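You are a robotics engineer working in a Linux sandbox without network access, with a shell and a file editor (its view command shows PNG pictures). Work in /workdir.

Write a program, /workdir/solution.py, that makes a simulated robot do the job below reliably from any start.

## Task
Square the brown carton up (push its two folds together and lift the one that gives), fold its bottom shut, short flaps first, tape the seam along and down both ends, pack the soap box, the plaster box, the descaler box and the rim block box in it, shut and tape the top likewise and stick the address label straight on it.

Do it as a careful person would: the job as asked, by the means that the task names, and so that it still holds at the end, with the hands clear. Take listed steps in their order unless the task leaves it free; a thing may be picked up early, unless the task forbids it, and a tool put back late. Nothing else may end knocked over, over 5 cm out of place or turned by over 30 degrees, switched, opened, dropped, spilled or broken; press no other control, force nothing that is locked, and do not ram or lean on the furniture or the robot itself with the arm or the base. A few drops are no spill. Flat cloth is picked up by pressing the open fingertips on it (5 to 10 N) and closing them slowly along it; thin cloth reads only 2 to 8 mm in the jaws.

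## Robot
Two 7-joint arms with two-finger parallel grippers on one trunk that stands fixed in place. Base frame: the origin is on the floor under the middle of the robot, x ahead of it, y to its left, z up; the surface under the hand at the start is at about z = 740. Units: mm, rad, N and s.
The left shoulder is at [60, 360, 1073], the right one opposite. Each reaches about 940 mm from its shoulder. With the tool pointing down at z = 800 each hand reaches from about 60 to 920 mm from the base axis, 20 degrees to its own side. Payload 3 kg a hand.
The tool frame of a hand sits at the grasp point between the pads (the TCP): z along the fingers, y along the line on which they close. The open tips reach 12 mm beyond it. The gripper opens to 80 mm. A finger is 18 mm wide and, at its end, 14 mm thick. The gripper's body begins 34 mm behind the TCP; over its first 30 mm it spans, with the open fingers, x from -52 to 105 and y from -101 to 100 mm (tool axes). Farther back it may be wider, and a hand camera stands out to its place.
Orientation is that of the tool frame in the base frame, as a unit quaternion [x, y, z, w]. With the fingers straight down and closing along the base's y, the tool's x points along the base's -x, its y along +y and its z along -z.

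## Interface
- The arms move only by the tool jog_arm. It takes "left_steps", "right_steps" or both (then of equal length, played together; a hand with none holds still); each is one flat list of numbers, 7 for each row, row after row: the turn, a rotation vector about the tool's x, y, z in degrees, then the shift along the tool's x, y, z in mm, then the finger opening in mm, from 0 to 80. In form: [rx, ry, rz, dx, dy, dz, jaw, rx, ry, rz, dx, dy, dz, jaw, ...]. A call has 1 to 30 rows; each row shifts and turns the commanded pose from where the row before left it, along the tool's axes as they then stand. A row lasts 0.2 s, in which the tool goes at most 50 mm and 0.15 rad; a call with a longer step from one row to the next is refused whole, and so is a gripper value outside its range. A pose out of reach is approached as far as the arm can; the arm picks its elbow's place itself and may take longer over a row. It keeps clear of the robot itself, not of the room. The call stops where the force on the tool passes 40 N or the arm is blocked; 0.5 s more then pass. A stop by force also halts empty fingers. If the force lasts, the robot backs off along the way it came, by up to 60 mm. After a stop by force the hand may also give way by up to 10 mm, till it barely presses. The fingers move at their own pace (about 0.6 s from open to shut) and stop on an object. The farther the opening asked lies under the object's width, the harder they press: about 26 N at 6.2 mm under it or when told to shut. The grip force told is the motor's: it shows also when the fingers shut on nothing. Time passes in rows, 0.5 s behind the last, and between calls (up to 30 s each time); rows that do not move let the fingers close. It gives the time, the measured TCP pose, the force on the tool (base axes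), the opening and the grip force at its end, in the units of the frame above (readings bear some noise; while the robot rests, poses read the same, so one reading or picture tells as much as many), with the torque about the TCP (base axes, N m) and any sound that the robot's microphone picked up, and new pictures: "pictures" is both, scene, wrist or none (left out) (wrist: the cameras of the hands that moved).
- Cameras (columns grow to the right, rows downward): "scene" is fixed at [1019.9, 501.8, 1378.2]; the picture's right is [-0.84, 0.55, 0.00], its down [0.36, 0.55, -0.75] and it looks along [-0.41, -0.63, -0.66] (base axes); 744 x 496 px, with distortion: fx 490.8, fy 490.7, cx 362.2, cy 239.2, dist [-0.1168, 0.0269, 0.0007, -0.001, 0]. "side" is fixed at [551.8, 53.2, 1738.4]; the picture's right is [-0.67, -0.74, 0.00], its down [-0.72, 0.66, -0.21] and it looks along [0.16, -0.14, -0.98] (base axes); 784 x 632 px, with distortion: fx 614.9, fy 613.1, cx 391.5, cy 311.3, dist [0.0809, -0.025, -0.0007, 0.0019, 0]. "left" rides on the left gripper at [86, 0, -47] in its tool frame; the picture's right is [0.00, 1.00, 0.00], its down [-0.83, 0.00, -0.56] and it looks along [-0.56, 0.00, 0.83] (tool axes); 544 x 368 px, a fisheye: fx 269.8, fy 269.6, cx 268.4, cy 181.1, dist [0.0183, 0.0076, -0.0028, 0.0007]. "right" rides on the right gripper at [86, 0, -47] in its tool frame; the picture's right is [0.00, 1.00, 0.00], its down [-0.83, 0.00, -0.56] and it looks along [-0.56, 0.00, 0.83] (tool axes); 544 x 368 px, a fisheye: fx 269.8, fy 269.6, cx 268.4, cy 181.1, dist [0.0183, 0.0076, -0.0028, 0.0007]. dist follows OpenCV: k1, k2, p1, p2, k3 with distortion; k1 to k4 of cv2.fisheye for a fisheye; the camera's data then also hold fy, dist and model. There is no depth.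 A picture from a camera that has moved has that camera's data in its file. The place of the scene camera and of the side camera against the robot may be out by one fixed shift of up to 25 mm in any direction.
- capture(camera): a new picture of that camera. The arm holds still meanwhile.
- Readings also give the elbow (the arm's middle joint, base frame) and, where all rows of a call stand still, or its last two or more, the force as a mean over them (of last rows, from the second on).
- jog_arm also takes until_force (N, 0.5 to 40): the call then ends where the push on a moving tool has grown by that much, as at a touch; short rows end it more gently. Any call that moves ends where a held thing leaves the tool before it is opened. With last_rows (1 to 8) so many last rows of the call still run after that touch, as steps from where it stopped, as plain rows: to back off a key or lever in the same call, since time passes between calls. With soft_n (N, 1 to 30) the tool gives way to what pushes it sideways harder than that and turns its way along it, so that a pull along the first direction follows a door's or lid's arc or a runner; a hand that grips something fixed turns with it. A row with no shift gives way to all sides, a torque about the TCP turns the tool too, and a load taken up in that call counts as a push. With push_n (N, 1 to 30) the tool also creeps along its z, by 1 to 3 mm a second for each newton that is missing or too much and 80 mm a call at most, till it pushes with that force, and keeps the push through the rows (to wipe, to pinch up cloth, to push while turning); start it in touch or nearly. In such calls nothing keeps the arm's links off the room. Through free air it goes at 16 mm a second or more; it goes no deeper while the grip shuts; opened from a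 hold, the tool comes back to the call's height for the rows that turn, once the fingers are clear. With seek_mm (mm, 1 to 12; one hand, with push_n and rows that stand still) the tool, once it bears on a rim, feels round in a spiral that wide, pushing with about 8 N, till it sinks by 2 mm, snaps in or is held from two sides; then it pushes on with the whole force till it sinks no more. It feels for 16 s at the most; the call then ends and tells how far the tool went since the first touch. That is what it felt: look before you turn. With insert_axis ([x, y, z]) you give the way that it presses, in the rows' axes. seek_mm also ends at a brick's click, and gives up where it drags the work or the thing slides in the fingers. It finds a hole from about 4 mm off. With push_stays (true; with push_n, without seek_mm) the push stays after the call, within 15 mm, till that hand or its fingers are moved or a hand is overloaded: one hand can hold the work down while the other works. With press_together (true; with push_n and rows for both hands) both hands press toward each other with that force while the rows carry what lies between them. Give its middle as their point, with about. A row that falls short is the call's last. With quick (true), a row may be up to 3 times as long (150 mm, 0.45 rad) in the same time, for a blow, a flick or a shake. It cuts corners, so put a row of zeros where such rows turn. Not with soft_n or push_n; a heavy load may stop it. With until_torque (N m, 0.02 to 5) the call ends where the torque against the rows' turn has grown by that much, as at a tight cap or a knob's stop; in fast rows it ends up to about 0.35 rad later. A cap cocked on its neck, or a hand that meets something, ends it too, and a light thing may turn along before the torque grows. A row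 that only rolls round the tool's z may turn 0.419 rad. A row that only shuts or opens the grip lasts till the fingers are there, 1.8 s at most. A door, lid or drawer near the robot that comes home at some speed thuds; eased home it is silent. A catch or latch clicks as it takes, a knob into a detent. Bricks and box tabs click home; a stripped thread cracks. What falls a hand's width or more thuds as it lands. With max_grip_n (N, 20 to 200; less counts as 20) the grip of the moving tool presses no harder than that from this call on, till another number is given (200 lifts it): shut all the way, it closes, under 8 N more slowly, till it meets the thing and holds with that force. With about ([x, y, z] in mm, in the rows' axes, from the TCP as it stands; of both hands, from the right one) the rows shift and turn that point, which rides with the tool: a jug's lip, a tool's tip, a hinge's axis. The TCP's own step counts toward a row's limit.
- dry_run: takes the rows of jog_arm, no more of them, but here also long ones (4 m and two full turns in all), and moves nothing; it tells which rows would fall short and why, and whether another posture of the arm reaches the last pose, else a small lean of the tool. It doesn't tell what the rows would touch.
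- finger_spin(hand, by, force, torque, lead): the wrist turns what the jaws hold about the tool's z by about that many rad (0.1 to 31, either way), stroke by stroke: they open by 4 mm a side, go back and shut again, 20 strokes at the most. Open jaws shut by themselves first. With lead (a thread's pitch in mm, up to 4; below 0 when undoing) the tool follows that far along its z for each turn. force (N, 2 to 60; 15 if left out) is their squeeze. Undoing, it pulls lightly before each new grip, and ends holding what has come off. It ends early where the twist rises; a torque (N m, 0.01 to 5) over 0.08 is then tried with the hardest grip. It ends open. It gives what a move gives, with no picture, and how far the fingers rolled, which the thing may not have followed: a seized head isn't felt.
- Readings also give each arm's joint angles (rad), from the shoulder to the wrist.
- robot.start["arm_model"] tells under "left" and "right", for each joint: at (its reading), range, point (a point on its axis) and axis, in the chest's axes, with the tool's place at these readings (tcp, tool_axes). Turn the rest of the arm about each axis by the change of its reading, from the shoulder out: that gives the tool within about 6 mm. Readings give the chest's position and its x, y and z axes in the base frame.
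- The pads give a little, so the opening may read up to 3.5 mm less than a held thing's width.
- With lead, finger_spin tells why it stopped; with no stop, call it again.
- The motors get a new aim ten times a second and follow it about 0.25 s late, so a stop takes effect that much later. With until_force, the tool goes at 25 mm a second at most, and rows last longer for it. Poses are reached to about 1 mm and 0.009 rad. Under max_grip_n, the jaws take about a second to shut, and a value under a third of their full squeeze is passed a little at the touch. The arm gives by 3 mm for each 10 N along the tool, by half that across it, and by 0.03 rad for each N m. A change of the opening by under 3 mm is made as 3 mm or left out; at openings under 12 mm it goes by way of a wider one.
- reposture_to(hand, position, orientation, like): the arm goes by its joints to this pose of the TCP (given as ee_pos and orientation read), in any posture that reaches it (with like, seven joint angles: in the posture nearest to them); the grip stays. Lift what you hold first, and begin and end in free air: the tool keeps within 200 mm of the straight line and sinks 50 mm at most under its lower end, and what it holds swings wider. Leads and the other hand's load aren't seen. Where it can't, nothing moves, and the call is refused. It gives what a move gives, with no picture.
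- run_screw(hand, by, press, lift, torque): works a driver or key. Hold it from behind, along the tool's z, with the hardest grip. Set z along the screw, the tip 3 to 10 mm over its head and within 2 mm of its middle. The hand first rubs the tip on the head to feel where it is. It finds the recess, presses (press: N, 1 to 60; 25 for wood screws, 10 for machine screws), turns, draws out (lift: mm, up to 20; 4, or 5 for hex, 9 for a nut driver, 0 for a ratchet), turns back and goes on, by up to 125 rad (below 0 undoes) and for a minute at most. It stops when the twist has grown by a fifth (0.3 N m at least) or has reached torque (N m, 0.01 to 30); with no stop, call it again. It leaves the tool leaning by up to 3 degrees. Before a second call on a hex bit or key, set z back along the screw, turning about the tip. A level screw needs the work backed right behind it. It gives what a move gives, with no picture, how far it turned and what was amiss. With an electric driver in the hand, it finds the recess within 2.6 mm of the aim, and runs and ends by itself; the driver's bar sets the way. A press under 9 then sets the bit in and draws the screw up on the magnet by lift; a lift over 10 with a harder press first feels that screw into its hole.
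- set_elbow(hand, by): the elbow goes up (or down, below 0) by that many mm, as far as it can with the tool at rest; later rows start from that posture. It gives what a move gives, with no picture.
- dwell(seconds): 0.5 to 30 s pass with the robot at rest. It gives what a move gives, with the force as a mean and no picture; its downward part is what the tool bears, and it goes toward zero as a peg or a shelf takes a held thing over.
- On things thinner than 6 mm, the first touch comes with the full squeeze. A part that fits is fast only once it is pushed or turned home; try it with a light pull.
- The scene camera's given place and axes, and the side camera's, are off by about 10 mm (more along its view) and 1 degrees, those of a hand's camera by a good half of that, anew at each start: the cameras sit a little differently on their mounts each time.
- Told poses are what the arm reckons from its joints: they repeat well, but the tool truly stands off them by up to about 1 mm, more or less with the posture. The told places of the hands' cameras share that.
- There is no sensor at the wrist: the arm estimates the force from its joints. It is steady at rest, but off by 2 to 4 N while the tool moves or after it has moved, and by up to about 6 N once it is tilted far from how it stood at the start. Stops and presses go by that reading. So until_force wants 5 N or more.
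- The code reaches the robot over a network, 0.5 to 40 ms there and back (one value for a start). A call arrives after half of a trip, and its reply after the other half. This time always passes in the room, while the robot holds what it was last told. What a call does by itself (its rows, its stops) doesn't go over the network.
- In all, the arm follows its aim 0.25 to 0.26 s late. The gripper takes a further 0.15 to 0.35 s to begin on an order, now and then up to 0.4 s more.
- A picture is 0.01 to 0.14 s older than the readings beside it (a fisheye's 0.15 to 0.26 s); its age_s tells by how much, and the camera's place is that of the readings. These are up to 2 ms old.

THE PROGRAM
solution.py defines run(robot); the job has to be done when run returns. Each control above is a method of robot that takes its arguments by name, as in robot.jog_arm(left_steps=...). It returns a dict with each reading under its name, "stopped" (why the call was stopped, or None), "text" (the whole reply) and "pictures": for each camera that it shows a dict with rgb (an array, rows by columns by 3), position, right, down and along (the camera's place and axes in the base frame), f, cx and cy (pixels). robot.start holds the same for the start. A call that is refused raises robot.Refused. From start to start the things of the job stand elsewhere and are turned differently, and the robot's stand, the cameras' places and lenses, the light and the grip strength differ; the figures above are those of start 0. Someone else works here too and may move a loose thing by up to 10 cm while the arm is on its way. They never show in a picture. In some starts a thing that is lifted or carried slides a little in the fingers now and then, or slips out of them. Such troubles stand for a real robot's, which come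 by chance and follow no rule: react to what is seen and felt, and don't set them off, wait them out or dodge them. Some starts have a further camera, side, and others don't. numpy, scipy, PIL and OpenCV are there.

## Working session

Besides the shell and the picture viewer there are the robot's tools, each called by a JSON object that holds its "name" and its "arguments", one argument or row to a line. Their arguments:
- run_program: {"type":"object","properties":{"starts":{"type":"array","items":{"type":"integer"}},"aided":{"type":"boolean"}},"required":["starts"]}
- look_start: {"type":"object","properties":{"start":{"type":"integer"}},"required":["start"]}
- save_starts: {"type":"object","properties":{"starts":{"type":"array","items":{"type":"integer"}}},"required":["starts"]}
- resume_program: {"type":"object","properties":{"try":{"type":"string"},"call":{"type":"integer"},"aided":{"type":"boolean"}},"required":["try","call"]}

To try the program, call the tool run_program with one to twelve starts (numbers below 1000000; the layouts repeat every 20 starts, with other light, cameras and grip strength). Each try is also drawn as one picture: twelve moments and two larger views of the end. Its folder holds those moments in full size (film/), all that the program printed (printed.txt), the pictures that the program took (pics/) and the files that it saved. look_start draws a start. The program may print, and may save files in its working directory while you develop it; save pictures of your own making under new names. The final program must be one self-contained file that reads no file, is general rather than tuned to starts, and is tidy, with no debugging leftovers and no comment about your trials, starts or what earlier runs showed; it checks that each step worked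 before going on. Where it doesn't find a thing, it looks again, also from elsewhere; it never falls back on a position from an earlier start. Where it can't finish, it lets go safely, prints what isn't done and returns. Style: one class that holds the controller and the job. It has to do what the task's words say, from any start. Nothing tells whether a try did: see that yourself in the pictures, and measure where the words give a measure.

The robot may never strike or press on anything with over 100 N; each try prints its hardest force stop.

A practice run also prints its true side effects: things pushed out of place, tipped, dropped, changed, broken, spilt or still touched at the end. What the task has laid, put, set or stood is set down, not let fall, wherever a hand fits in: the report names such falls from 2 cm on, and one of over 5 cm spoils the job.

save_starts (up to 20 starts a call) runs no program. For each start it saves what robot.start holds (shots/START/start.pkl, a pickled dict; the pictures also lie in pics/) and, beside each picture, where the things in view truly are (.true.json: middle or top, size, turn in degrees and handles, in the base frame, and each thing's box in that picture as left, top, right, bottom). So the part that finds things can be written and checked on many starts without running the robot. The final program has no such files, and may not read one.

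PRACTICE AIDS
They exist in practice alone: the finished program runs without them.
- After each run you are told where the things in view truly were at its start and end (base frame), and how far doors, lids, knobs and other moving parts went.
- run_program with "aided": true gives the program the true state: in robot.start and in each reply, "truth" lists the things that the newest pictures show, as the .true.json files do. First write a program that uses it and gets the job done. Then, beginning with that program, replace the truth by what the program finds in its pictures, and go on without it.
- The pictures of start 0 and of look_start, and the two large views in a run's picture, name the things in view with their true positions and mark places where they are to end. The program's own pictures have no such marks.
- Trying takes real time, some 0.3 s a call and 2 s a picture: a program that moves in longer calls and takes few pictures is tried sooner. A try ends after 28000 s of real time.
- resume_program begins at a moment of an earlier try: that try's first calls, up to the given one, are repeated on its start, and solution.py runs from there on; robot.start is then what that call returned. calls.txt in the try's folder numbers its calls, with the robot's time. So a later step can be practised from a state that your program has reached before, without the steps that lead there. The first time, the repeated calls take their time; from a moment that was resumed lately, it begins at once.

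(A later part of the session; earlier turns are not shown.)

View /workdir/v/a.png

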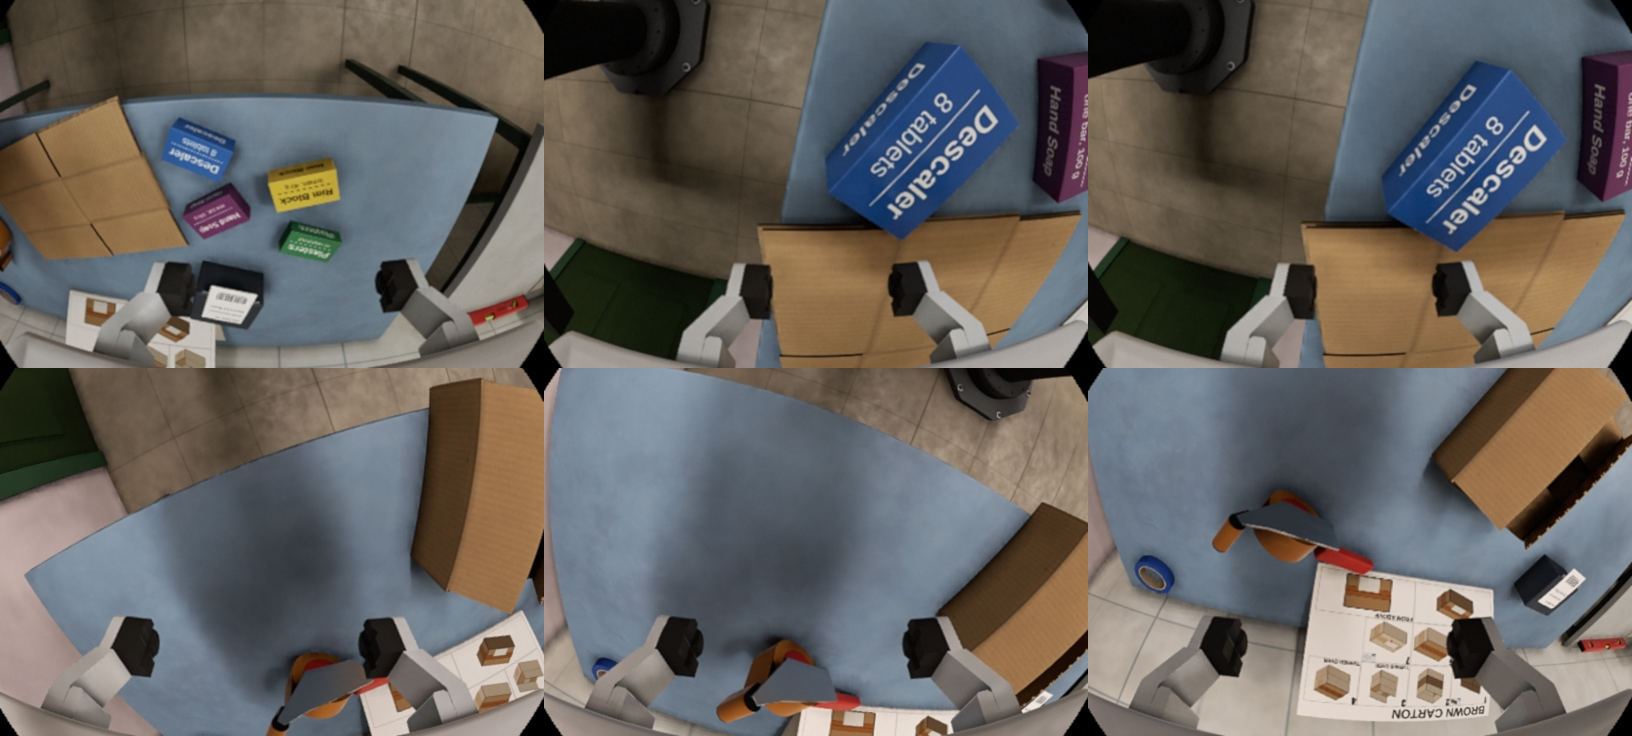

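```bash
cd /workdir && cat vf.py && cmp solution.py final_136.py && echo same && ls runs | tail -14
```

```text
# montage of the tape and label close-ups of final runs: vf.py out.png RUN...
import sys,glob,json,os,numpy as np
from PIL import Image,ImageDraw
rows=[]
for r in sys.argv[2:]:
    fs=sorted(glob.glob(f'/workdir/runs/{r}/pics/*.json')); P=[(f,json.load(open(f))) for f in fs]
    P=[(f,d) for f,d in P if f.endswith(('left.json','right.json'))]
    idx=[i for i,(f,d) in enumerate(P) if f.endswith('right.json') and d['position'][0]>840 and d['position'][1]>-400 and i>14 and P[i-1][0].endswith('left.json') and P[i-1][1]['position'][0]<560]
    lo=[i for i in idx if P[i][1]['position'][2]>1000]; hi=[i for i in idx if P[i][1]['position'][2]<=1000]
    print(r,[(os.path.basename(P[i][0])[:3],int(P[i][1]['position'][2])) for i in idx])
    pick=[]
    for g in (lo,hi): pick+=[P[g[-1]-1][0],P[g[-1]][0]] if g else [None,None]
    pick.append([f for f,d in P if f.endswith('left.json')][-1])
    row=Image.new('RGB',(5*320,216))
    for k,f in enumerate(pick):
        if f: row.paste(Image.open(f[:-5]+'.png').convert('RGB').resize((320,216),Image.LANCZOS),(k*320,0))
    ImageDraw.Draw(row).text((4,4),r,fill=(255,255,0)); rows.append(np.array(row))
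Image.fromarray(np.vstack(rows)).save(sys.argv[1])
same
134_start507
135_start506
136_start540
136_start541
136_start542
136_start543
136_start544
136_start545
136_start546
136_start547
136_start548
136_start561
136_start563
136_start567
```

```bash
cd /workdir && cat src/d_square.py
```

```text
    # ------------------------------------------------------------ squaring the carton up

    def find_flat(self):
        """Find the flat carton; if need be it is looked for from further places."""
        views = []
        for places in (((650, -290, 290, 0, -22), (660, -170, 270, -40, -12)),
                       ((560, -400, 260, 0, 0), (700, -400, 270, 0, -28))):
            for x, y, height, yaw, pitch in places:
                self.move(right=looking(x, y, self.table + height, yaw, pitch))
                views += self.look('right')
            self.rest('right')
            guess = spot(views, 'brown', (LENGTH + WIDTH, HEIGHT + 2 * FLAP), self.table + 8, (480, 1020, -620, 100))
            if guess is not None:
                heading = guess[2] - 180
                wall = guess[:2] - WIDTH / 2 * (rot(Z, heading) @ X)[:2]
                self.lying, share = fit(lying_model(self.table), (*wall, heading, 2), (14, 14, 5, 0), views, 'brown')
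                if share >= 0.6:
                    return
        raise RuntimeError('the carton is not to be seen lying flat')

    def confirm_flat(self):
        """From just above its folds: see that there is still card close inside all four of its edges."""
        views, axes = self.look(*HANDS), rot(Z, self.lying[2])
        run, side = np.tile(np.linspace(-1, 1, 21), (2, 1)), np.outer((-1, 1), np.ones(21))
        ring = np.stack([np.vstack([side, run]) * ((LENGTH + WIDTH) / 2 - 9) + WIDTH / 2,
                         np.vstack([run, side]) * (HEIGHT / 2 + FLAP - 9), np.full((4, 21), 8)], axis=-1)
        share, count = seen_share(views, [tint(view, 'brown') for view in views],
                                  vec(*self.lying[:2], self.table) + ring @ axes.T)
        if (share.sum(axis=1) < 0.7 * (count > 0).sum(axis=1)).any():
            raise RuntimeError('the flat carton is no longer there')

    def bring_flat(self):
        """Slide the flat carton, by its side edges, to where both hands reach its folds."""
        goal = vec(660, -176, -90)

        def grip(place, squeeze, height):
            along = rot(Z, place[2]) @ X
            away = np.cross(Z, along)
            wall = vec(place[0], place[1], self.table + height) - 93 * away
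            return (touching(wall - (117 - squeeze) * along, rot(away, 4) @ frame(-Z, -along), 50, -9),
                    touching(wall + (288 - squeeze) * along, rot(away, -14) @ frame(-Z, along), 50, -9))

        for _ in range(4):
            self.find_flat()
            if norm(self.lying[:2] - goal[:2]) < 7 and abs(self.lying[2] - goal[2]) < 2.5:
                return
            self.move(*grip(self.lying, -8, 90))
            self.move(*grip(self.lying, -8, 55))
            self.trim(*HANDS)
            self.confirm_flat()
            self.move(*grip(self.lying, -8, 2), step=10)
            self.move(*grip(self.lying, 4, 2), step=4)
            self.move_both([grip(self.lying[:3] + part * (goal - self.lying[:3]), 4, 2)
                            for part in (0.25, 0.5, 0.75, 1)], step=10, turn=1.5)
            self.move_both([grip(goal, -6, 3), grip(goal, -6, 130)], step=20)
            self.rest(*HANDS)
        raise RuntimeError('the flat carton does not slide into place')

    def square_up(self):
        """Open the carton until it is square, take it between the hands and stand it up, bottom on top."""
        self.bring_flat()
        along = rot(Z, self.lying[2]) @ X
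        away = np.cross(Z, along)
        hinge = vec(*self.lying[:2], self.table + BOARD) + LENGTH / 2 * along

        def tips(side, point, lean, corner=-9):
            return touching(point, rot(away, side * lean) @ frame(-Z, side * along), 50, corner)

        def left(rise, lean, squeeze):
            return tips(-1, hinge + (LENGTH - squeeze) * (sin(rise) * Z - cos(rise) * along), lean)

        def right(rise, lean, squeeze, overlap=6):
            outward, under = cos(rise) * along + sin(rise) * Z, sin(rise) * along - cos(rise) * Z
            point = hinge + (WIDTH - squeeze) * outward
            point = point + rot(away, lean) @ (min(3, rise / 8) * along - overlap * Z)
            if rise > 30:
                point = point + under * max(0, BOARD - (point - hinge) @ under)
            return tips(1, point, lean)

        # Feel the table beside the folds, push the folds together and lift the right one.
        beside = moved(left(0, 5, -9), -BOARD * Z), moved(right(1.9, -5, -9), -3.1 * Z)
        self.move_both([[moved(pose, height * Z) for pose in beside] for height in (90, 55)])
        self.trim(*HANDS)
        self.confirm_flat()
        self.move(*[moved(pose, 6 * Z) for pose in beside], step=8)
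        for depth in (3, 5, 7):
            self.move(*[moved(pose, -depth * Z) for pose in beside], step=1)
            self.note('touch', [(self.pose(h)[0][2] - pose[0][2], self.force(h)[2]) for h, pose in zip(HANDS, beside)])
            if min(self.force(hand)[2] for hand in HANDS) > 6:
                break
        self.move(moved(left(0, 5, -9), -Z), right(1.9, -5, -9), step=3)
        self.note('beside', [(self.pose(h)[0][2] - pose[0][2], self.force(h)[2]) for h, pose in zip(HANDS, beside)])
        self.move(moved(left(0, 5, 11), -Z), right(1.9, -5, 11), step=5)
        self.move([moved(left(0, 5, squeeze), -Z) for squeeze in (11, 11, 10, 3)],
                  [right(6, -4, 11), right(12, 2, 11), right(22, 10, 9), right(36, 15, 2)], step=8)
        views = self.look(*HANDS)
        shut, opened = (judge(lying_model(self.table), np.r_[self.lying[:3], corner], views, 'brown')[0]
                        for corner in (2, 35))
        self.note('pop', shut, opened)
        if opened < shut:
            self.move(moved(left(0, 5, -9), 100 * Z), right(40, 15, -30))
            raise RuntimeError('the folds did not give')

        # Raise the left fold until the carton stands on a short wall, then push it square.
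        stages = (12, 42, 17), (25, 48, 19), (38, 54, 22), (52, 58, 28), (64, 62, 35)
        self.move_both([(left(rise, min(45, 7 + 0.8 * rise), 1), right(other, lean, 1, 8))
                        for rise, other, lean in stages], step=10)
        self.move_both([(left(64, left_lean, 0), right(rise, lean, 1, 6 if rise > 5 else 4))
                        for left_lean, rise, lean in ((55, 45, 32), (68, 28, 27), (80, 12, 22), (90, 4, 20))], step=12)
        middle = hinge + WIDTH / 2 * along + 155 * Z

        def pusher(depth, up=0):
            return tips(-1, middle - (88.5 - depth) * along + up * Z, 90, 0)

        def plate(depth, up=0):
            return touching(middle + (88.5 - depth) * along + up * Z, frame(-along, -away), 80)

        def slant(corner):
            return cos(corner) / sin(corner)

        self.move([pusher(-103, 35), pusher(-164 * slant(63))], step=10)
        self.move(right=[tips(1, hinge + 188 * along + 25 * Z, 25), tips(1, hinge + 192 * along + 110 * Z, 50),
                         plate(-8, 35), plate(101 * slant(63) - 5)], step=15)
        self.move_both([(pusher(-164 * slant(corner)), plate(101 * slant(corner) - 3)) for corner in (70, 80, 90)],
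                       step=10)
        self.move(pusher(5), plate(5), step=3)
        if (self.force('right') - self.force('left')) @ along < 8:
            raise RuntimeError('the carton is not between the hands')

        def carry(point, turned, roll=0):
            tip = point - 83.5 * turned @ along - 9 * sin(roll) * turned @ along
            position, axes, jaw = plate(5)
            return (touching(tip, rot(Z, roll) @ turned @ pusher(5)[1], 50),
                    (point + turned @ (position - middle), turned @ axes, jaw))

        heading, roll = -20, 14
        swing = heading - 90 - self.lying[2]
        start = middle + 30 * Z
        goal = vec(686, -175, self.table + FLAP + HEIGHT / 2 - 1) + 35 * rot(Z, heading) @ X
        self.move_both([carry(start + part * (goal + 62 * Z - start),
                              rot(Z, part * (swing + roll)) @ rot(-along, 90 * part)) for part in np.linspace(0, 1, 7)],
                       step=15, turn=6)
        self.move_both([carry(goal + (62 - 52 * part) * Z, rot(Z, swing + roll * (1 - part)) @ rot(-along, 90),
                              roll * part) for part in (1 / 3, 2 / 3, 1)], step=10)
        holding = carry(goal, rot(Z, swing) @ rot(-along, 90), roll)
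        self.move(*holding, step=4)
        out = rot(Z, heading) @ Y
        self.move(moved(holding[0], 15 * out), moved(holding[1], -15 * out), step=5)
        self.move(moved(holding[0], 30 * out + 150 * Z), moved(holding[1], -30 * out + 150 * Z))
        self.rim, self.lower_flaps = self.table + FLAP + HEIGHT - 0.5, 0
        self.carton = vec(691, -177, heading, 90, 0, 0, 0, 0)
```

```bash
cd /workdir && python3 vf.py v/a.png 136_start540 136_start542 136_start543 136_start545 136_start546 && python3 vf.py v/b.png 136_start547 136_start548 136_start561 136_start563 136_start567
```

```text
136_start540 [('254', 1037), ('569', 954)]
136_start542 [('198', 1036), ('482', 952)]
136_start543 [('200', 1037), ('549', 951)]
136_start545 [('202', 1036), ('510', 951)]
136_start546 [('200', 1036), ('520', 952)]
136_start547 [('245', 1037), ('605', 952)]
136_start548 [('398', 1035), ('702', 951)]
136_start561 [('213', 1036), ('512', 952)]
136_start563 [('209', 1036), ('503', 953)]
136_start567 [('242', 1038), ('348', 1037), ('488', 1036), ('765', 952)]
```

View /workdir/v/a.png

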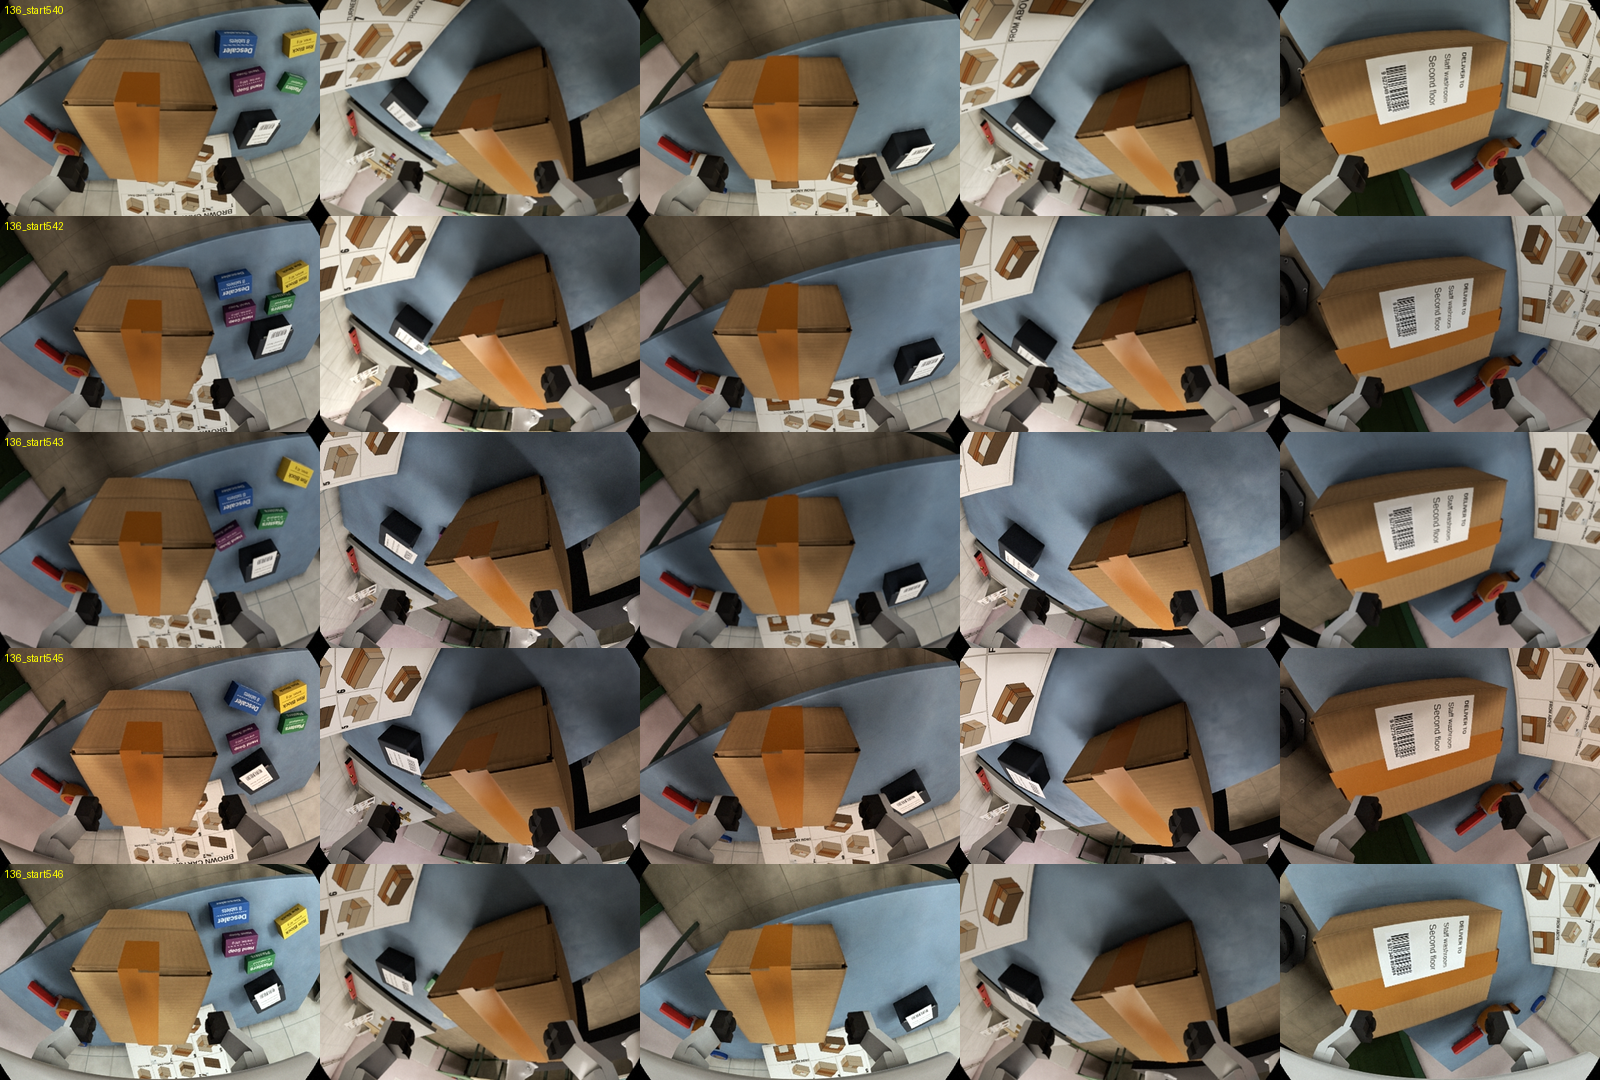

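View /workdir/v/b.png

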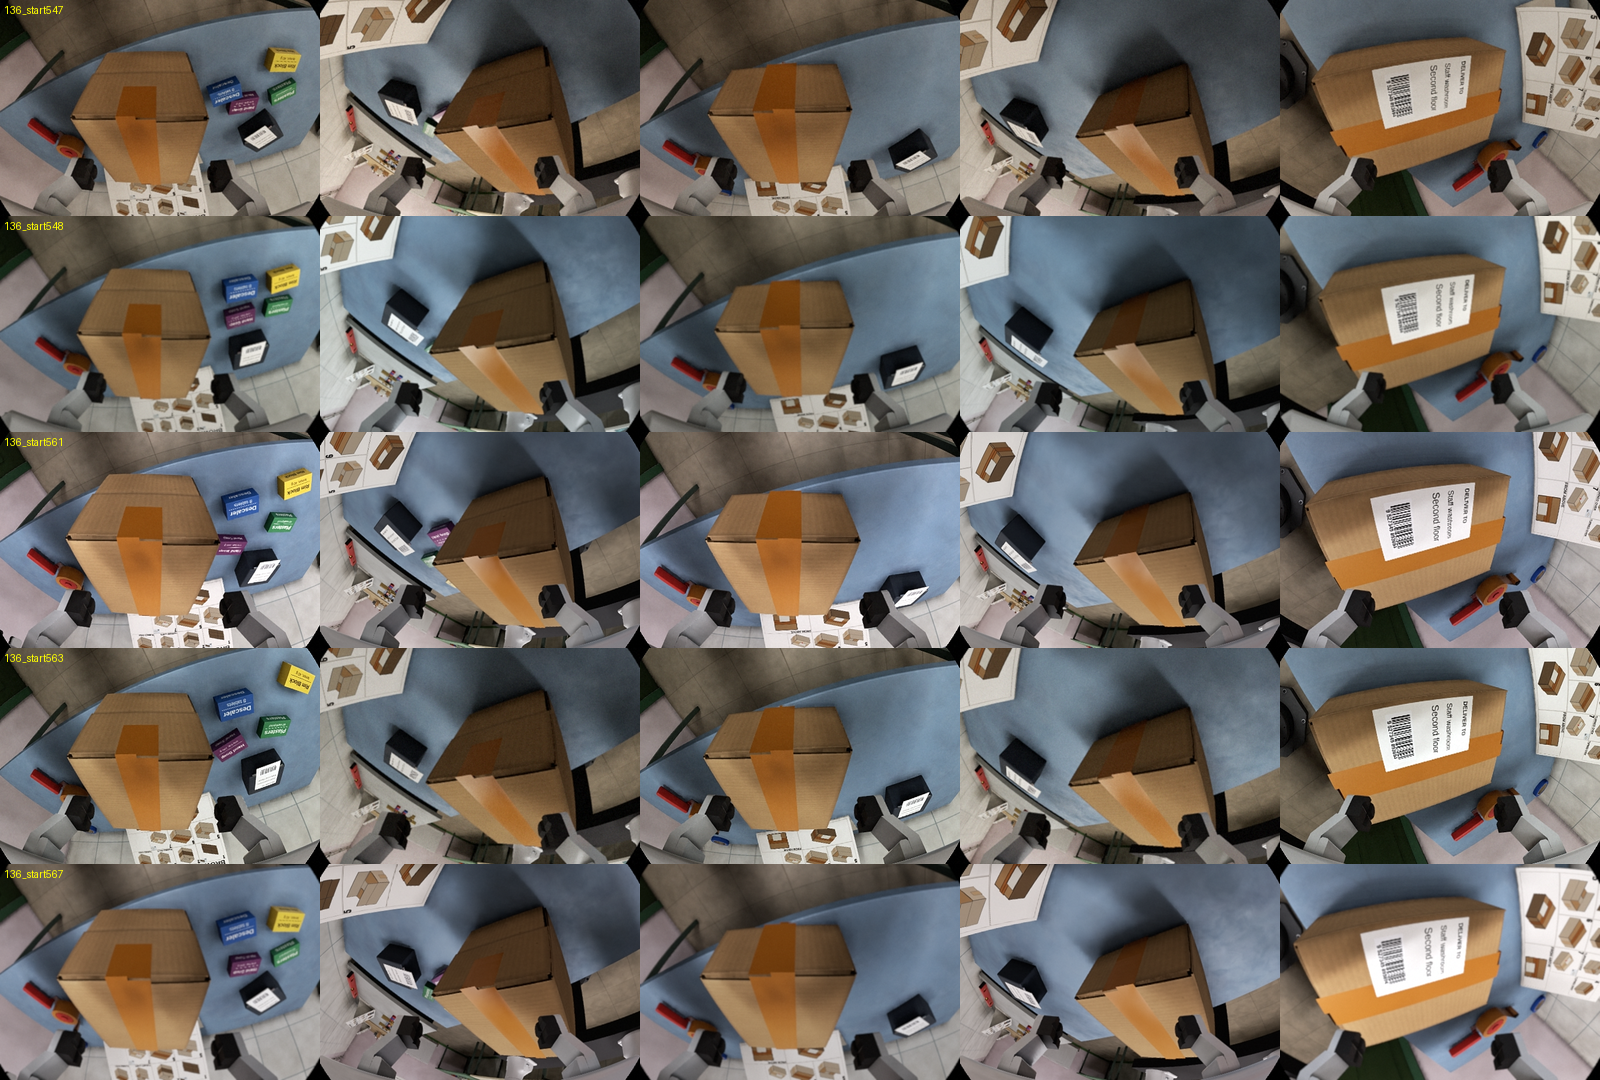

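```bash
cd /workdir && for s in 544 547; do echo == $s; cat runs/136_start$s/printed.txt | head -20; sed -n 1,45p runs/136_start$s/calls.txt | cut -c1-170; done
```

```text
== 544
Trouble: stopped in row 6 (left hand): the force on the tool passed its limit at 51 N (the readings are from after the stop); the commanded pose is now the measured one
Trouble: stopped in row 6 (left hand): the force on the tool passed its limit at 52 N (the readings are from after the stop); the commanded pose is now the measured one
Trouble: stopped in row 6 (left hand): the force on the tool passed its limit at 47 N (the readings are from after the stop); the commanded pose is now the measured one
Trouble: stopped in row 6 (left hand): the force on the tool passed its limit at 54 N (the readings are from after the stop); the commanded pose is now the measured one
Not done: square the carton up, fold the short bottom flaps, fold the long bottom flaps, tape the bottom, turn the carton over, pack the rim block box, pack the descaler box, pack the plaster box, pack the soap box, slide the carton out, fold the short top flaps, fold the long top flaps, tape the top, put the tape gun back, peel the label, stick the label on
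1 1.6 s jog_arm
2 2.5 s jog_arm
3 3.2 s jog_arm
4 5.4 s jog_arm
5 6.2 s jog_arm
6 9.2 s jog_arm
7 10.7 s jog_arm
8 13.3 s jog_arm
9 14.0 s jog_arm
10 16.9 s jog_arm
11 18.4 s jog_arm
12 20.2 s jog_arm
13 20.9 s jog_arm
14 24.1 s jog_arm
15 25.4 s jog_arm
16 26.2 s jog_arm
17 27.9 s jog_arm
18 28.6 s jog_arm
19 31.4 s jog_arm
20 35.9 s jog_arm
21 36.8 s jog_arm
22 37.5 s jog_arm
23 39.3 s jog_arm
24 43.4 s jog_arm
25 47.7 s jog_arm
26 48.5 s jog_arm
27 51.8 s jog_arm
28 53.1 s jog_arm
29 53.9 s jog_arm
30 55.7 s jog_arm
31 56.4 s jog_arm
32 58.5 s jog_arm
33 62.2 s jog_arm
34 63.0 s jog_arm
35 63.8 s jog_arm
36 65.6 s jog_arm
37 69.7 s jog_arm
38 74.0 s jog_arm
39 74.8 s jog_arm
40 78.1 s jog_arm
41 79.5 s jog_arm
42 80.2 s jog_arm
43 82.0 s jog_arm
44 82.7 s jog_arm
45 85.4 s jog_arm
== 547
Trouble: stopped in row 7 (left hand): the force on the tool passed its limit at 46 N (the readings are from after the stop); the commanded pose is now the measured one
Trouble: stopped in row 7 (left hand): the force on the tool passed its limit at 43 N (the readings are from after the stop); the commanded pose is now the measured one
Trouble: stopped in row 4 (left hand): the held thing left the tool; the commanded pose is now the measured one
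Trouble: stopped in row 5 (left hand): the held thing left the tool; the commanded pose is now the measured one
Trouble: stopped in row 4 (right hand): the held thing left the tool; the commanded pose is now the measured one
The job is done.
1 1.2 s jog_arm
2 2.1 s jog_arm
3 2.9 s jog_arm
4 5.0 s jog_arm
5 5.8 s jog_arm
6 7.9 s jog_arm
7 8.7 s jog_arm
8 11.3 s jog_arm
9 12.0 s jog_arm
10 14.9 s jog_arm
11 16.4 s jog_arm
12 18.2 s jog_arm
13 18.9 s jog_arm
14 22.3 s jog_arm
15 23.6 s jog_arm
16 24.4 s jog_arm
17 26.1 s jog_arm
18 26.9 s jog_arm
19 29.2 s jog_arm
20 33.7 s jog_arm
21 35.2 s jog_arm
22 35.9 s jog_arm
23 37.7 s jog_arm
24 38.9 s jog_arm
25 41.8 s jog_arm
26 44.0 s jog_arm
27 47.9 s jog_arm
28 49.3 s jog_arm
29 50.0 s jog_arm
30 51.8 s jog_arm
31 52.5 s jog_arm
32 54.5 s jog_arm
33 57.9 s jog_arm
34 58.6 s jog_arm
35 60.7 s jog_arm
36 64.8 s jog_arm
37 69.4 s jog_arm
38 70.1 s jog_arm
39 73.4 s jog_arm
40 74.7 s jog_arm
41 75.5 s jog_arm
42 77.3 s jog_arm
43 78.1 s jog_arm
44 80.2 s jog_arm
45 84.6 s jog_arm
```

```bash
cd /workdir && cat src/c_motion.py src/z_run.py
```

```text
def touching(point, axes, jaw, corner=0.0):
    """The pose that brings the finger tips, at this offset along the tool's x, to a point."""
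    return point - axes @ vec(corner, 0, TIP), axes, jaw


def pressing(point, axes):
    """The pose that brings the lowest edge of the shut fingers to a point."""
    return touching(point - axes @ (vec(9, 14, 0) * np.sign(np.round(-axes[2], 1))), axes, 0)


def looking(x, y, z, yaw=0, pitch=0, roll=0):
    return vec(x, y, z), rot(Z, yaw) @ rot(Y, -pitch) @ rot(X, roll) @ DOWN, 80


def tipping(way, height):
    """How the top of a thing this high moves, near its front edge, while it tips over this way."""
    top = height * Z - 7 * way
    return [rot(np.cross(Z, way), angle) @ top - top for angle in (12, 24, 36, 48)]


def leanings(leans, ways, spins):
    """Hands that point down, leaning by these angles toward these headings and spun about the vertical."""
    return [rot(Z, way) @ rot(Y, -lean) @ rot(Z, spin - way) @ DOWN for lean, way, spin in product(leans, ways, spins)]


def arm_room(hand, pose, others):
    """How much an arm has to spare at a pose, in reach and in room beside these other parts."""
    position, axes, jaw = pose
    places = ((PALM, (0, 0, -69)), (CAMERA, (28, 0, -74)), (WRIST, (0, 0, -170)),
              (FINGER, (0, jaw / 2 + 8, -11)), (FINGER, (0, -jaw / 2 - 8, -11)))
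    parts = [(shape, position + axes @ offset, axes) for shape, offset in places]
    flange = position - 207 * axes[:, 2]
    link = frame(axes[:, 2], flange - SHOULDER[hand])
    joint = flange - 88 * link[:, 0]
    parts.append((FOREARM, joint + 30 * link[:, 1], link @ rot(X, 90)))
    return min(WRIST_REACH - norm(joint - SHOULDER[hand]), gap(parts, others))


def riding_flaps(half, rest, last):
    """Shift, height and opening of a hand whose fingers take two opposite flaps down without sliding.

    The flaps' folds are at -half and half, and they stand at the angles rest.
    """
    tracks = []
    for start in rest:
        radius = min(FLAP - 1, (half - 40 + BOARD * cos(start)) / sin(start))
        angles = np.radians(np.linspace(90, min(start, 89), 20))
        sines, cosines = np.sin(angles), np.cos(angles)
        tracks.append((radius * cosines + BOARD * sines, radius * sines - BOARD * cosines))
    top = max(heights[-1] for heights, _ in tracks)
    for height in np.linspace(top + 12, last, int(top / 4) + 5):
        first, second = (np.interp(height + 2, *track) for track in tracks)
        yield (first - second) / 2, height, float(np.clip(2 * half - first - second, 22, 80))


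TIP = 12
SHOULDER, WRIST_REACH = {'left': vec(60, 360, 1073), 'right': vec(60, -360, 1073)}, 706
WORK_PLACE = vec(680, -183, -19)
LEANING = {'left': leanings((15, 25, 35), range(0, -121, -15), range(-150, 31, 15)),
           'right': leanings((15, 30, 42), (0, -25, 25, -50, 50), (0, -45, 45, -90, 90, -135, 135))}
HOME = {'left': vec(600, 90, 320), 'right': vec(600, -420, 320)}
POSTURE = {'left': (0.35, 0.2, 0.15, 1.9, 0, 1, 0.5), 'right': (-0.05, 0.2, -0.05, 1.9, 0, 1, -0.1)}
RIGHT_ELBOW_OUT = -0.7, 0.25, 0.65, 1.95, 0.7, 1, -0.1


class CartonJob:
    """The two arms, their cameras and the steps of the job; a step that fails raises RuntimeError."""

    def __init__(self, robot):
        self.robot = robot
        self.reply = robot.start
        self.aim = {hand: self.pose(hand) for hand in HANDS}
        self.mount = {hand: np.zeros(6) for hand in HANDS}
        self.ground = {}
        self.heard = []
        self.table = 740.0
        self.lying = None
        self.carton = None
        self.rim = None
        self.lower_flaps = 0
        self.gun_place = None
        self.gun_hold = None
        self.gun_width = None
        self.taped = False
        self.label = None
        self.taken_from = None
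        self.carried = None
        self.packed = {}

    # ------------------------------------------------------------ moving

    def pose(self, hand):
        axes = Rotation.from_quat(self.reply[hand + '_orientation']).as_matrix()
        return vec(*self.reply[hand + '_ee_pos']), axes, float(np.clip(self.reply[hand + '_gripper_width'], 0, 80))

    def force(self, hand):
        return vec(*self.reply[hand + '_ft_force'])

    def move(self, left=None, right=None, step=40, turn=7.5, **options):
        """Take the hands through poses together, by at most step and turn a row.

        What a pose leaves out stays as it is.  Tells whether the end was reached; only a move with
        until_force may stop early.
        """
        routes = {hand: route if isinstance(route, list) else [route]
                  for hand, route in zip(HANDS, (left, right)) if route is not None}
        paths = {hand: [self.aim[hand]] for hand in routes}
        for leg in range(max(map(len, routes.values()))):
            legs = {}
            for hand, route in routes.items():
                start, given = paths[hand][-1], route[min(leg, len(route) - 1)]
                end = [old if new is None else new for old, new in zip(start, (*given, None, None, None))]
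                legs[hand] = start, end[0] - start[0], to_rotvec(start[1].T @ end[1]), end[2]
            count = math.ceil(max(max(norm(shift) / step, math.degrees(norm(twist)) / turn, 1)
                                  for _, shift, twist, _ in legs.values()) - 1e-6)
            for hand, (start, shift, twist, jaw) in legs.items():
                paths[hand] += [(start[0] + part * shift, start[1] @ from_rotvec(part * twist), jaw)
                                for part in np.arange(1, count + 1) / count]
        rows = len(next(iter(paths.values()))) - 1
        return all(self.play({hand: path[first:first + 31] for hand, path in paths.items()}, options)
                   for first in range(0, rows, 30))

    def move_both(self, pairs, **options):
        return self.move([pair[0] for pair in pairs], [pair[1] for pair in pairs], **options)

    def play(self, paths, options):
        steps = {}
        for hand, path in paths.items():
            rows = [np.r_[np.degrees(to_rotvec(a[1].T @ b[1])), a[1].T @ (b[0] - a[0]), b[2]]
                    for a, b in zip(path, path[1:])]
            steps[hand + '_steps'] = np.concatenate(rows).tolist()
        self.reply = self.robot.jog_arm(**steps, **options)
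        text, stopped = self.reply['text'], self.reply['stopped']
        self.heard += [line for line in text.splitlines() if line.startswith('heard')]
        short = re.search(r'out of reach.*?row (\d+).*?short by ([\d.]+) mm and ([\d.]+) rad', text)
        for hand, path in paths.items():
            self.aim[hand] = (*self.pose(hand)[:2], path[-1][2]) if short or stopped else path[-1]
        if stopped and 'until_force' not in options:
            raise RuntimeError(stopped)
        if short and (float(short[2]) > 10 or float(short[3]) > 0.08):
            raise RuntimeError('a pose was out of reach')
        left_over = {hand: path[int(short[1]) + 1:] for hand, path in paths.items()} if short and not stopped else {}
        return self.move(**left_over, **options) if any(left_over.values()) else not stopped

    def wait(self, hand, rows, jaw=None, **options):
        self.move(**{hand: [(None, None, jaw)] * rows}, **options)

    def shut(self, hand, width, newtons):
        """Shut a hand gently on a thing of this width, and tell whether that is then between the fingers."""
        for jaw in (width + 5, width + 1.5, 0):
            if not self.move(**{hand: [(None, None, jaw)] * 5}, until_force=40, max_grip_n=newtons):
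                self.wait(hand, 5, jaw)
        return abs(self.pose(hand)[2] - width + 1) < 5

    def holds(self, hand):
        return self.aim[hand][2] == 0 and self.pose(hand)[2] > 10

    def trim(self, *hands):
        """In free air: let the next move make up for how far these hands stand off their aim."""
        for hand in hands:
            (position, axes, _), (aimed, aimed_axes, jaw) = self.pose(hand), self.aim[hand]
            twist = from_rotvec(0.7 * to_rotvec(aimed_axes.T @ axes))
            self.aim[hand] = aimed + 0.8 * (position - aimed), aimed_axes @ twist, jaw

    def let_down(self, hand, route):
        """Take a hand slowly into a narrow place."""
        if not self.move(**{hand: route}, step=5, until_force=14):
            raise RuntimeError('the %s hand stopped on its way down' % hand)

    def stroke(self, hand, points, shifts, others, newtons=6):
        """Press the shut fingers on a thing's top and take that through these shifts.

        The hand leans so as to keep clear of the other parts, and takes the first point at which it can.
        """
        def room(pose):
            return min(20, *(arm_room(hand, moved(pose, shift), around) for shift in [0, *shifts]))

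        around = [*others, (TABLE, (self.table - 20) * Z, np.eye(3))]
        for point in points:
            pose = max((pressing(point, axes) for axes in LEANING[hand]), key=room)
            if room(pose) > 2:
                break
        self.note('leaning', room(pose), pose[1][:, 2], pose[1][:, 0])
        self.move(**{hand: [moved(pose, 200 * Z)] * 5}, max_grip_n=200)
        self.let_down(hand, moved(pose, 65 * Z))
        self.trim(hand)
        self.let_down(hand, moved(pose, 10 * Z))
        self.move(**{hand: moved(pose, -8 * Z)}, step=2, until_force=newtons)
        touch = moved(self.aim[hand], -Z)
        self.move(**{hand: [touch] + [moved(touch, shift) for shift in shifts]}, step=5)
        self.move(**{hand: [moved(self.aim[hand], height * Z) for height in (20, 220)]})

    def repose(self, hand, posture):
        """In free air: bring an arm's joints near this posture, while its hand stays where it is."""
        position, axes, jaw = self.aim[hand]
        if np.abs(vec(*self.reply[hand + '_joint angles']) - posture).max() > 0.4:
            self.reply = self.robot.reposture_to(hand=hand, position=position.tolist(), like=list(posture),
                                                 orientation=Rotation.from_matrix(axes).as_quat().tolist())
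            self.aim[hand] = (*self.pose(hand)[:2], jaw)

    def rest(self, *hands):
        """Bring hands, which must have a free way, to their places over the table, with the elbows up."""
        poses = {hand: (HOME[hand] + self.table * Z, DOWN, 80) for hand in hands}
        self.move(**poses)
        for hand in hands:
            self.repose(hand, POSTURE[hand])
        self.trim(*hands)

    # ------------------------------------------------------------ seeing

    def look(self, *hands):
        self.move(**{hand: self.aim[hand] for hand in hands}, pictures='wrist')
        views = [make_view(self.reply['pictures'][hand], self.pose(hand), self.mount[hand]) for hand in hands]
        for hand, view in zip(hands, views):
            if hand in self.ground:
                develop(view, self.ground[hand])
        return views

    def survey(self):
        """Look over the table from all sides, which tells how the cameras sit and how they show colours."""
        self.rest(*HANDS)
        views = {hand: [] for hand in HANDS}
        for left, right in (((560, 120, 1000, 0, 0), (560, -400, 1000, 0, 0)),
                            ((640, 260, 980, -55, -5), (660, -200, 980, -55, -5)),
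                            ((700, 130, 1010, 0, -28), (700, -400, 1010, 0, -28)),
                            ((640, 20, 980, 50, 0), (640, -560, 980, 55, 0)),
                            ((640, 100, 900, 0, 22), (660, -400, 900, 0, 22)),
                            ((600, 100, 960, -20, 0, -25), (620, -420, 960, 20, 0, 25))):
            self.move(looking(*left), looking(*right))
            for hand, view in zip(HANDS, self.look(*HANDS)):
                views[hand].append(view)
        for hand in HANDS:
            self.mount[hand], agreeing = find_mount(views[hand])
            if agreeing < 60:
                raise RuntimeError('the pictures of the %s hand do not agree' % hand)
            self.ground[hand] = table_colour(views[hand], self.table)
        self.rest(*HANDS)

    # ------------------------------------------------------------ the job

    def withdraw(self):
        """Back both hands off what they touch, put back what they hold, and bring them to rest."""
        ups = {}
        for hand in HANDS:
            position, axes, _ = self.pose(hand)
            self.aim[hand] = position, axes, self.aim[hand][2]
            if hand == 'left' or not self.holds(hand):
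                stretched = self.reply[hand + '_joint angles'][3] < 0.9
                inward = 40 * stretched * unit((SHOULDER[hand] - position) * (1, 1, 0))
                back = position - 20 * axes[:, 2] + inward
                ups[hand] = (vec(*(back + inward)[:2], max(back[2], self.table + 300, (self.rim or 0) + 120)),)
                with suppress(RuntimeError):
                    self.move(**{hand: [(back,), ups[hand]]}, step=15)
        self.move(**ups, step=15)
        if self.holds('left'):
            self.move([moved(self.taken_from[:2], height * Z) for height in (220, 20)], step=25)
            self.move(self.taken_from[:2], step=4, until_force=10)
            self.wait('left', 4, self.taken_from[2])
            self.move(moved(self.taken_from, 220 * Z))
        if self.holds('right'):
            self.return_gun()
        self.rest(*HANDS)

    def attempt(self, step, tries):
        """Try a step until it works, and tell whether it did."""
        for tried in range(tries):
            try:
                if tried:
                    self.withdraw()
                if tried and self.carton is not None:
                    self.review()
                step()
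                return True
            except (RuntimeError, ValueError, self.robot.Refused) as trouble:
                print('Trouble:', trouble)
                self.note('TROUBLE', str(trouble))
        with suppress(RuntimeError, self.robot.Refused):
            self.withdraw()
        return False

    def steps(self):
        """What is to be done, how, and how often that may be tried."""
        def closing(end):
            return [('fold the short %s flaps' % end, self.fold_short_flaps, 3),
                    ('fold the long %s flaps' % end, self.fold_long_flaps, 3), ('tape the ' + end, self.tape, 6)]

        return [('look over the table', self.survey, 2), ('square the carton up', self.square_up, 4),
                *closing('bottom'), ('turn the carton over', self.turn_over, 2),
                *[('pack the ' + name, partial(self.pack_on_pile if i else self.pack_at_end, name), 6)
                  for i, name in enumerate(BOXES)],
                ('slide the carton out', self.slide_out, 3), *closing('top'),
                ('put the tape gun back', self.tidy_gun, 3), ('peel the label', self.peel_label, 3),
                ('stick the label on', self.lay_label, 1)]

    def run(self):
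        steps = self.steps()
        while steps and self.attempt(*steps[0][1:]):
            steps.pop(0)
        print('Not done: ' + ', '.join(name for name, *_ in steps) if steps else 'The job is done.')


def run(robot):
    CartonJob(robot).run()
```

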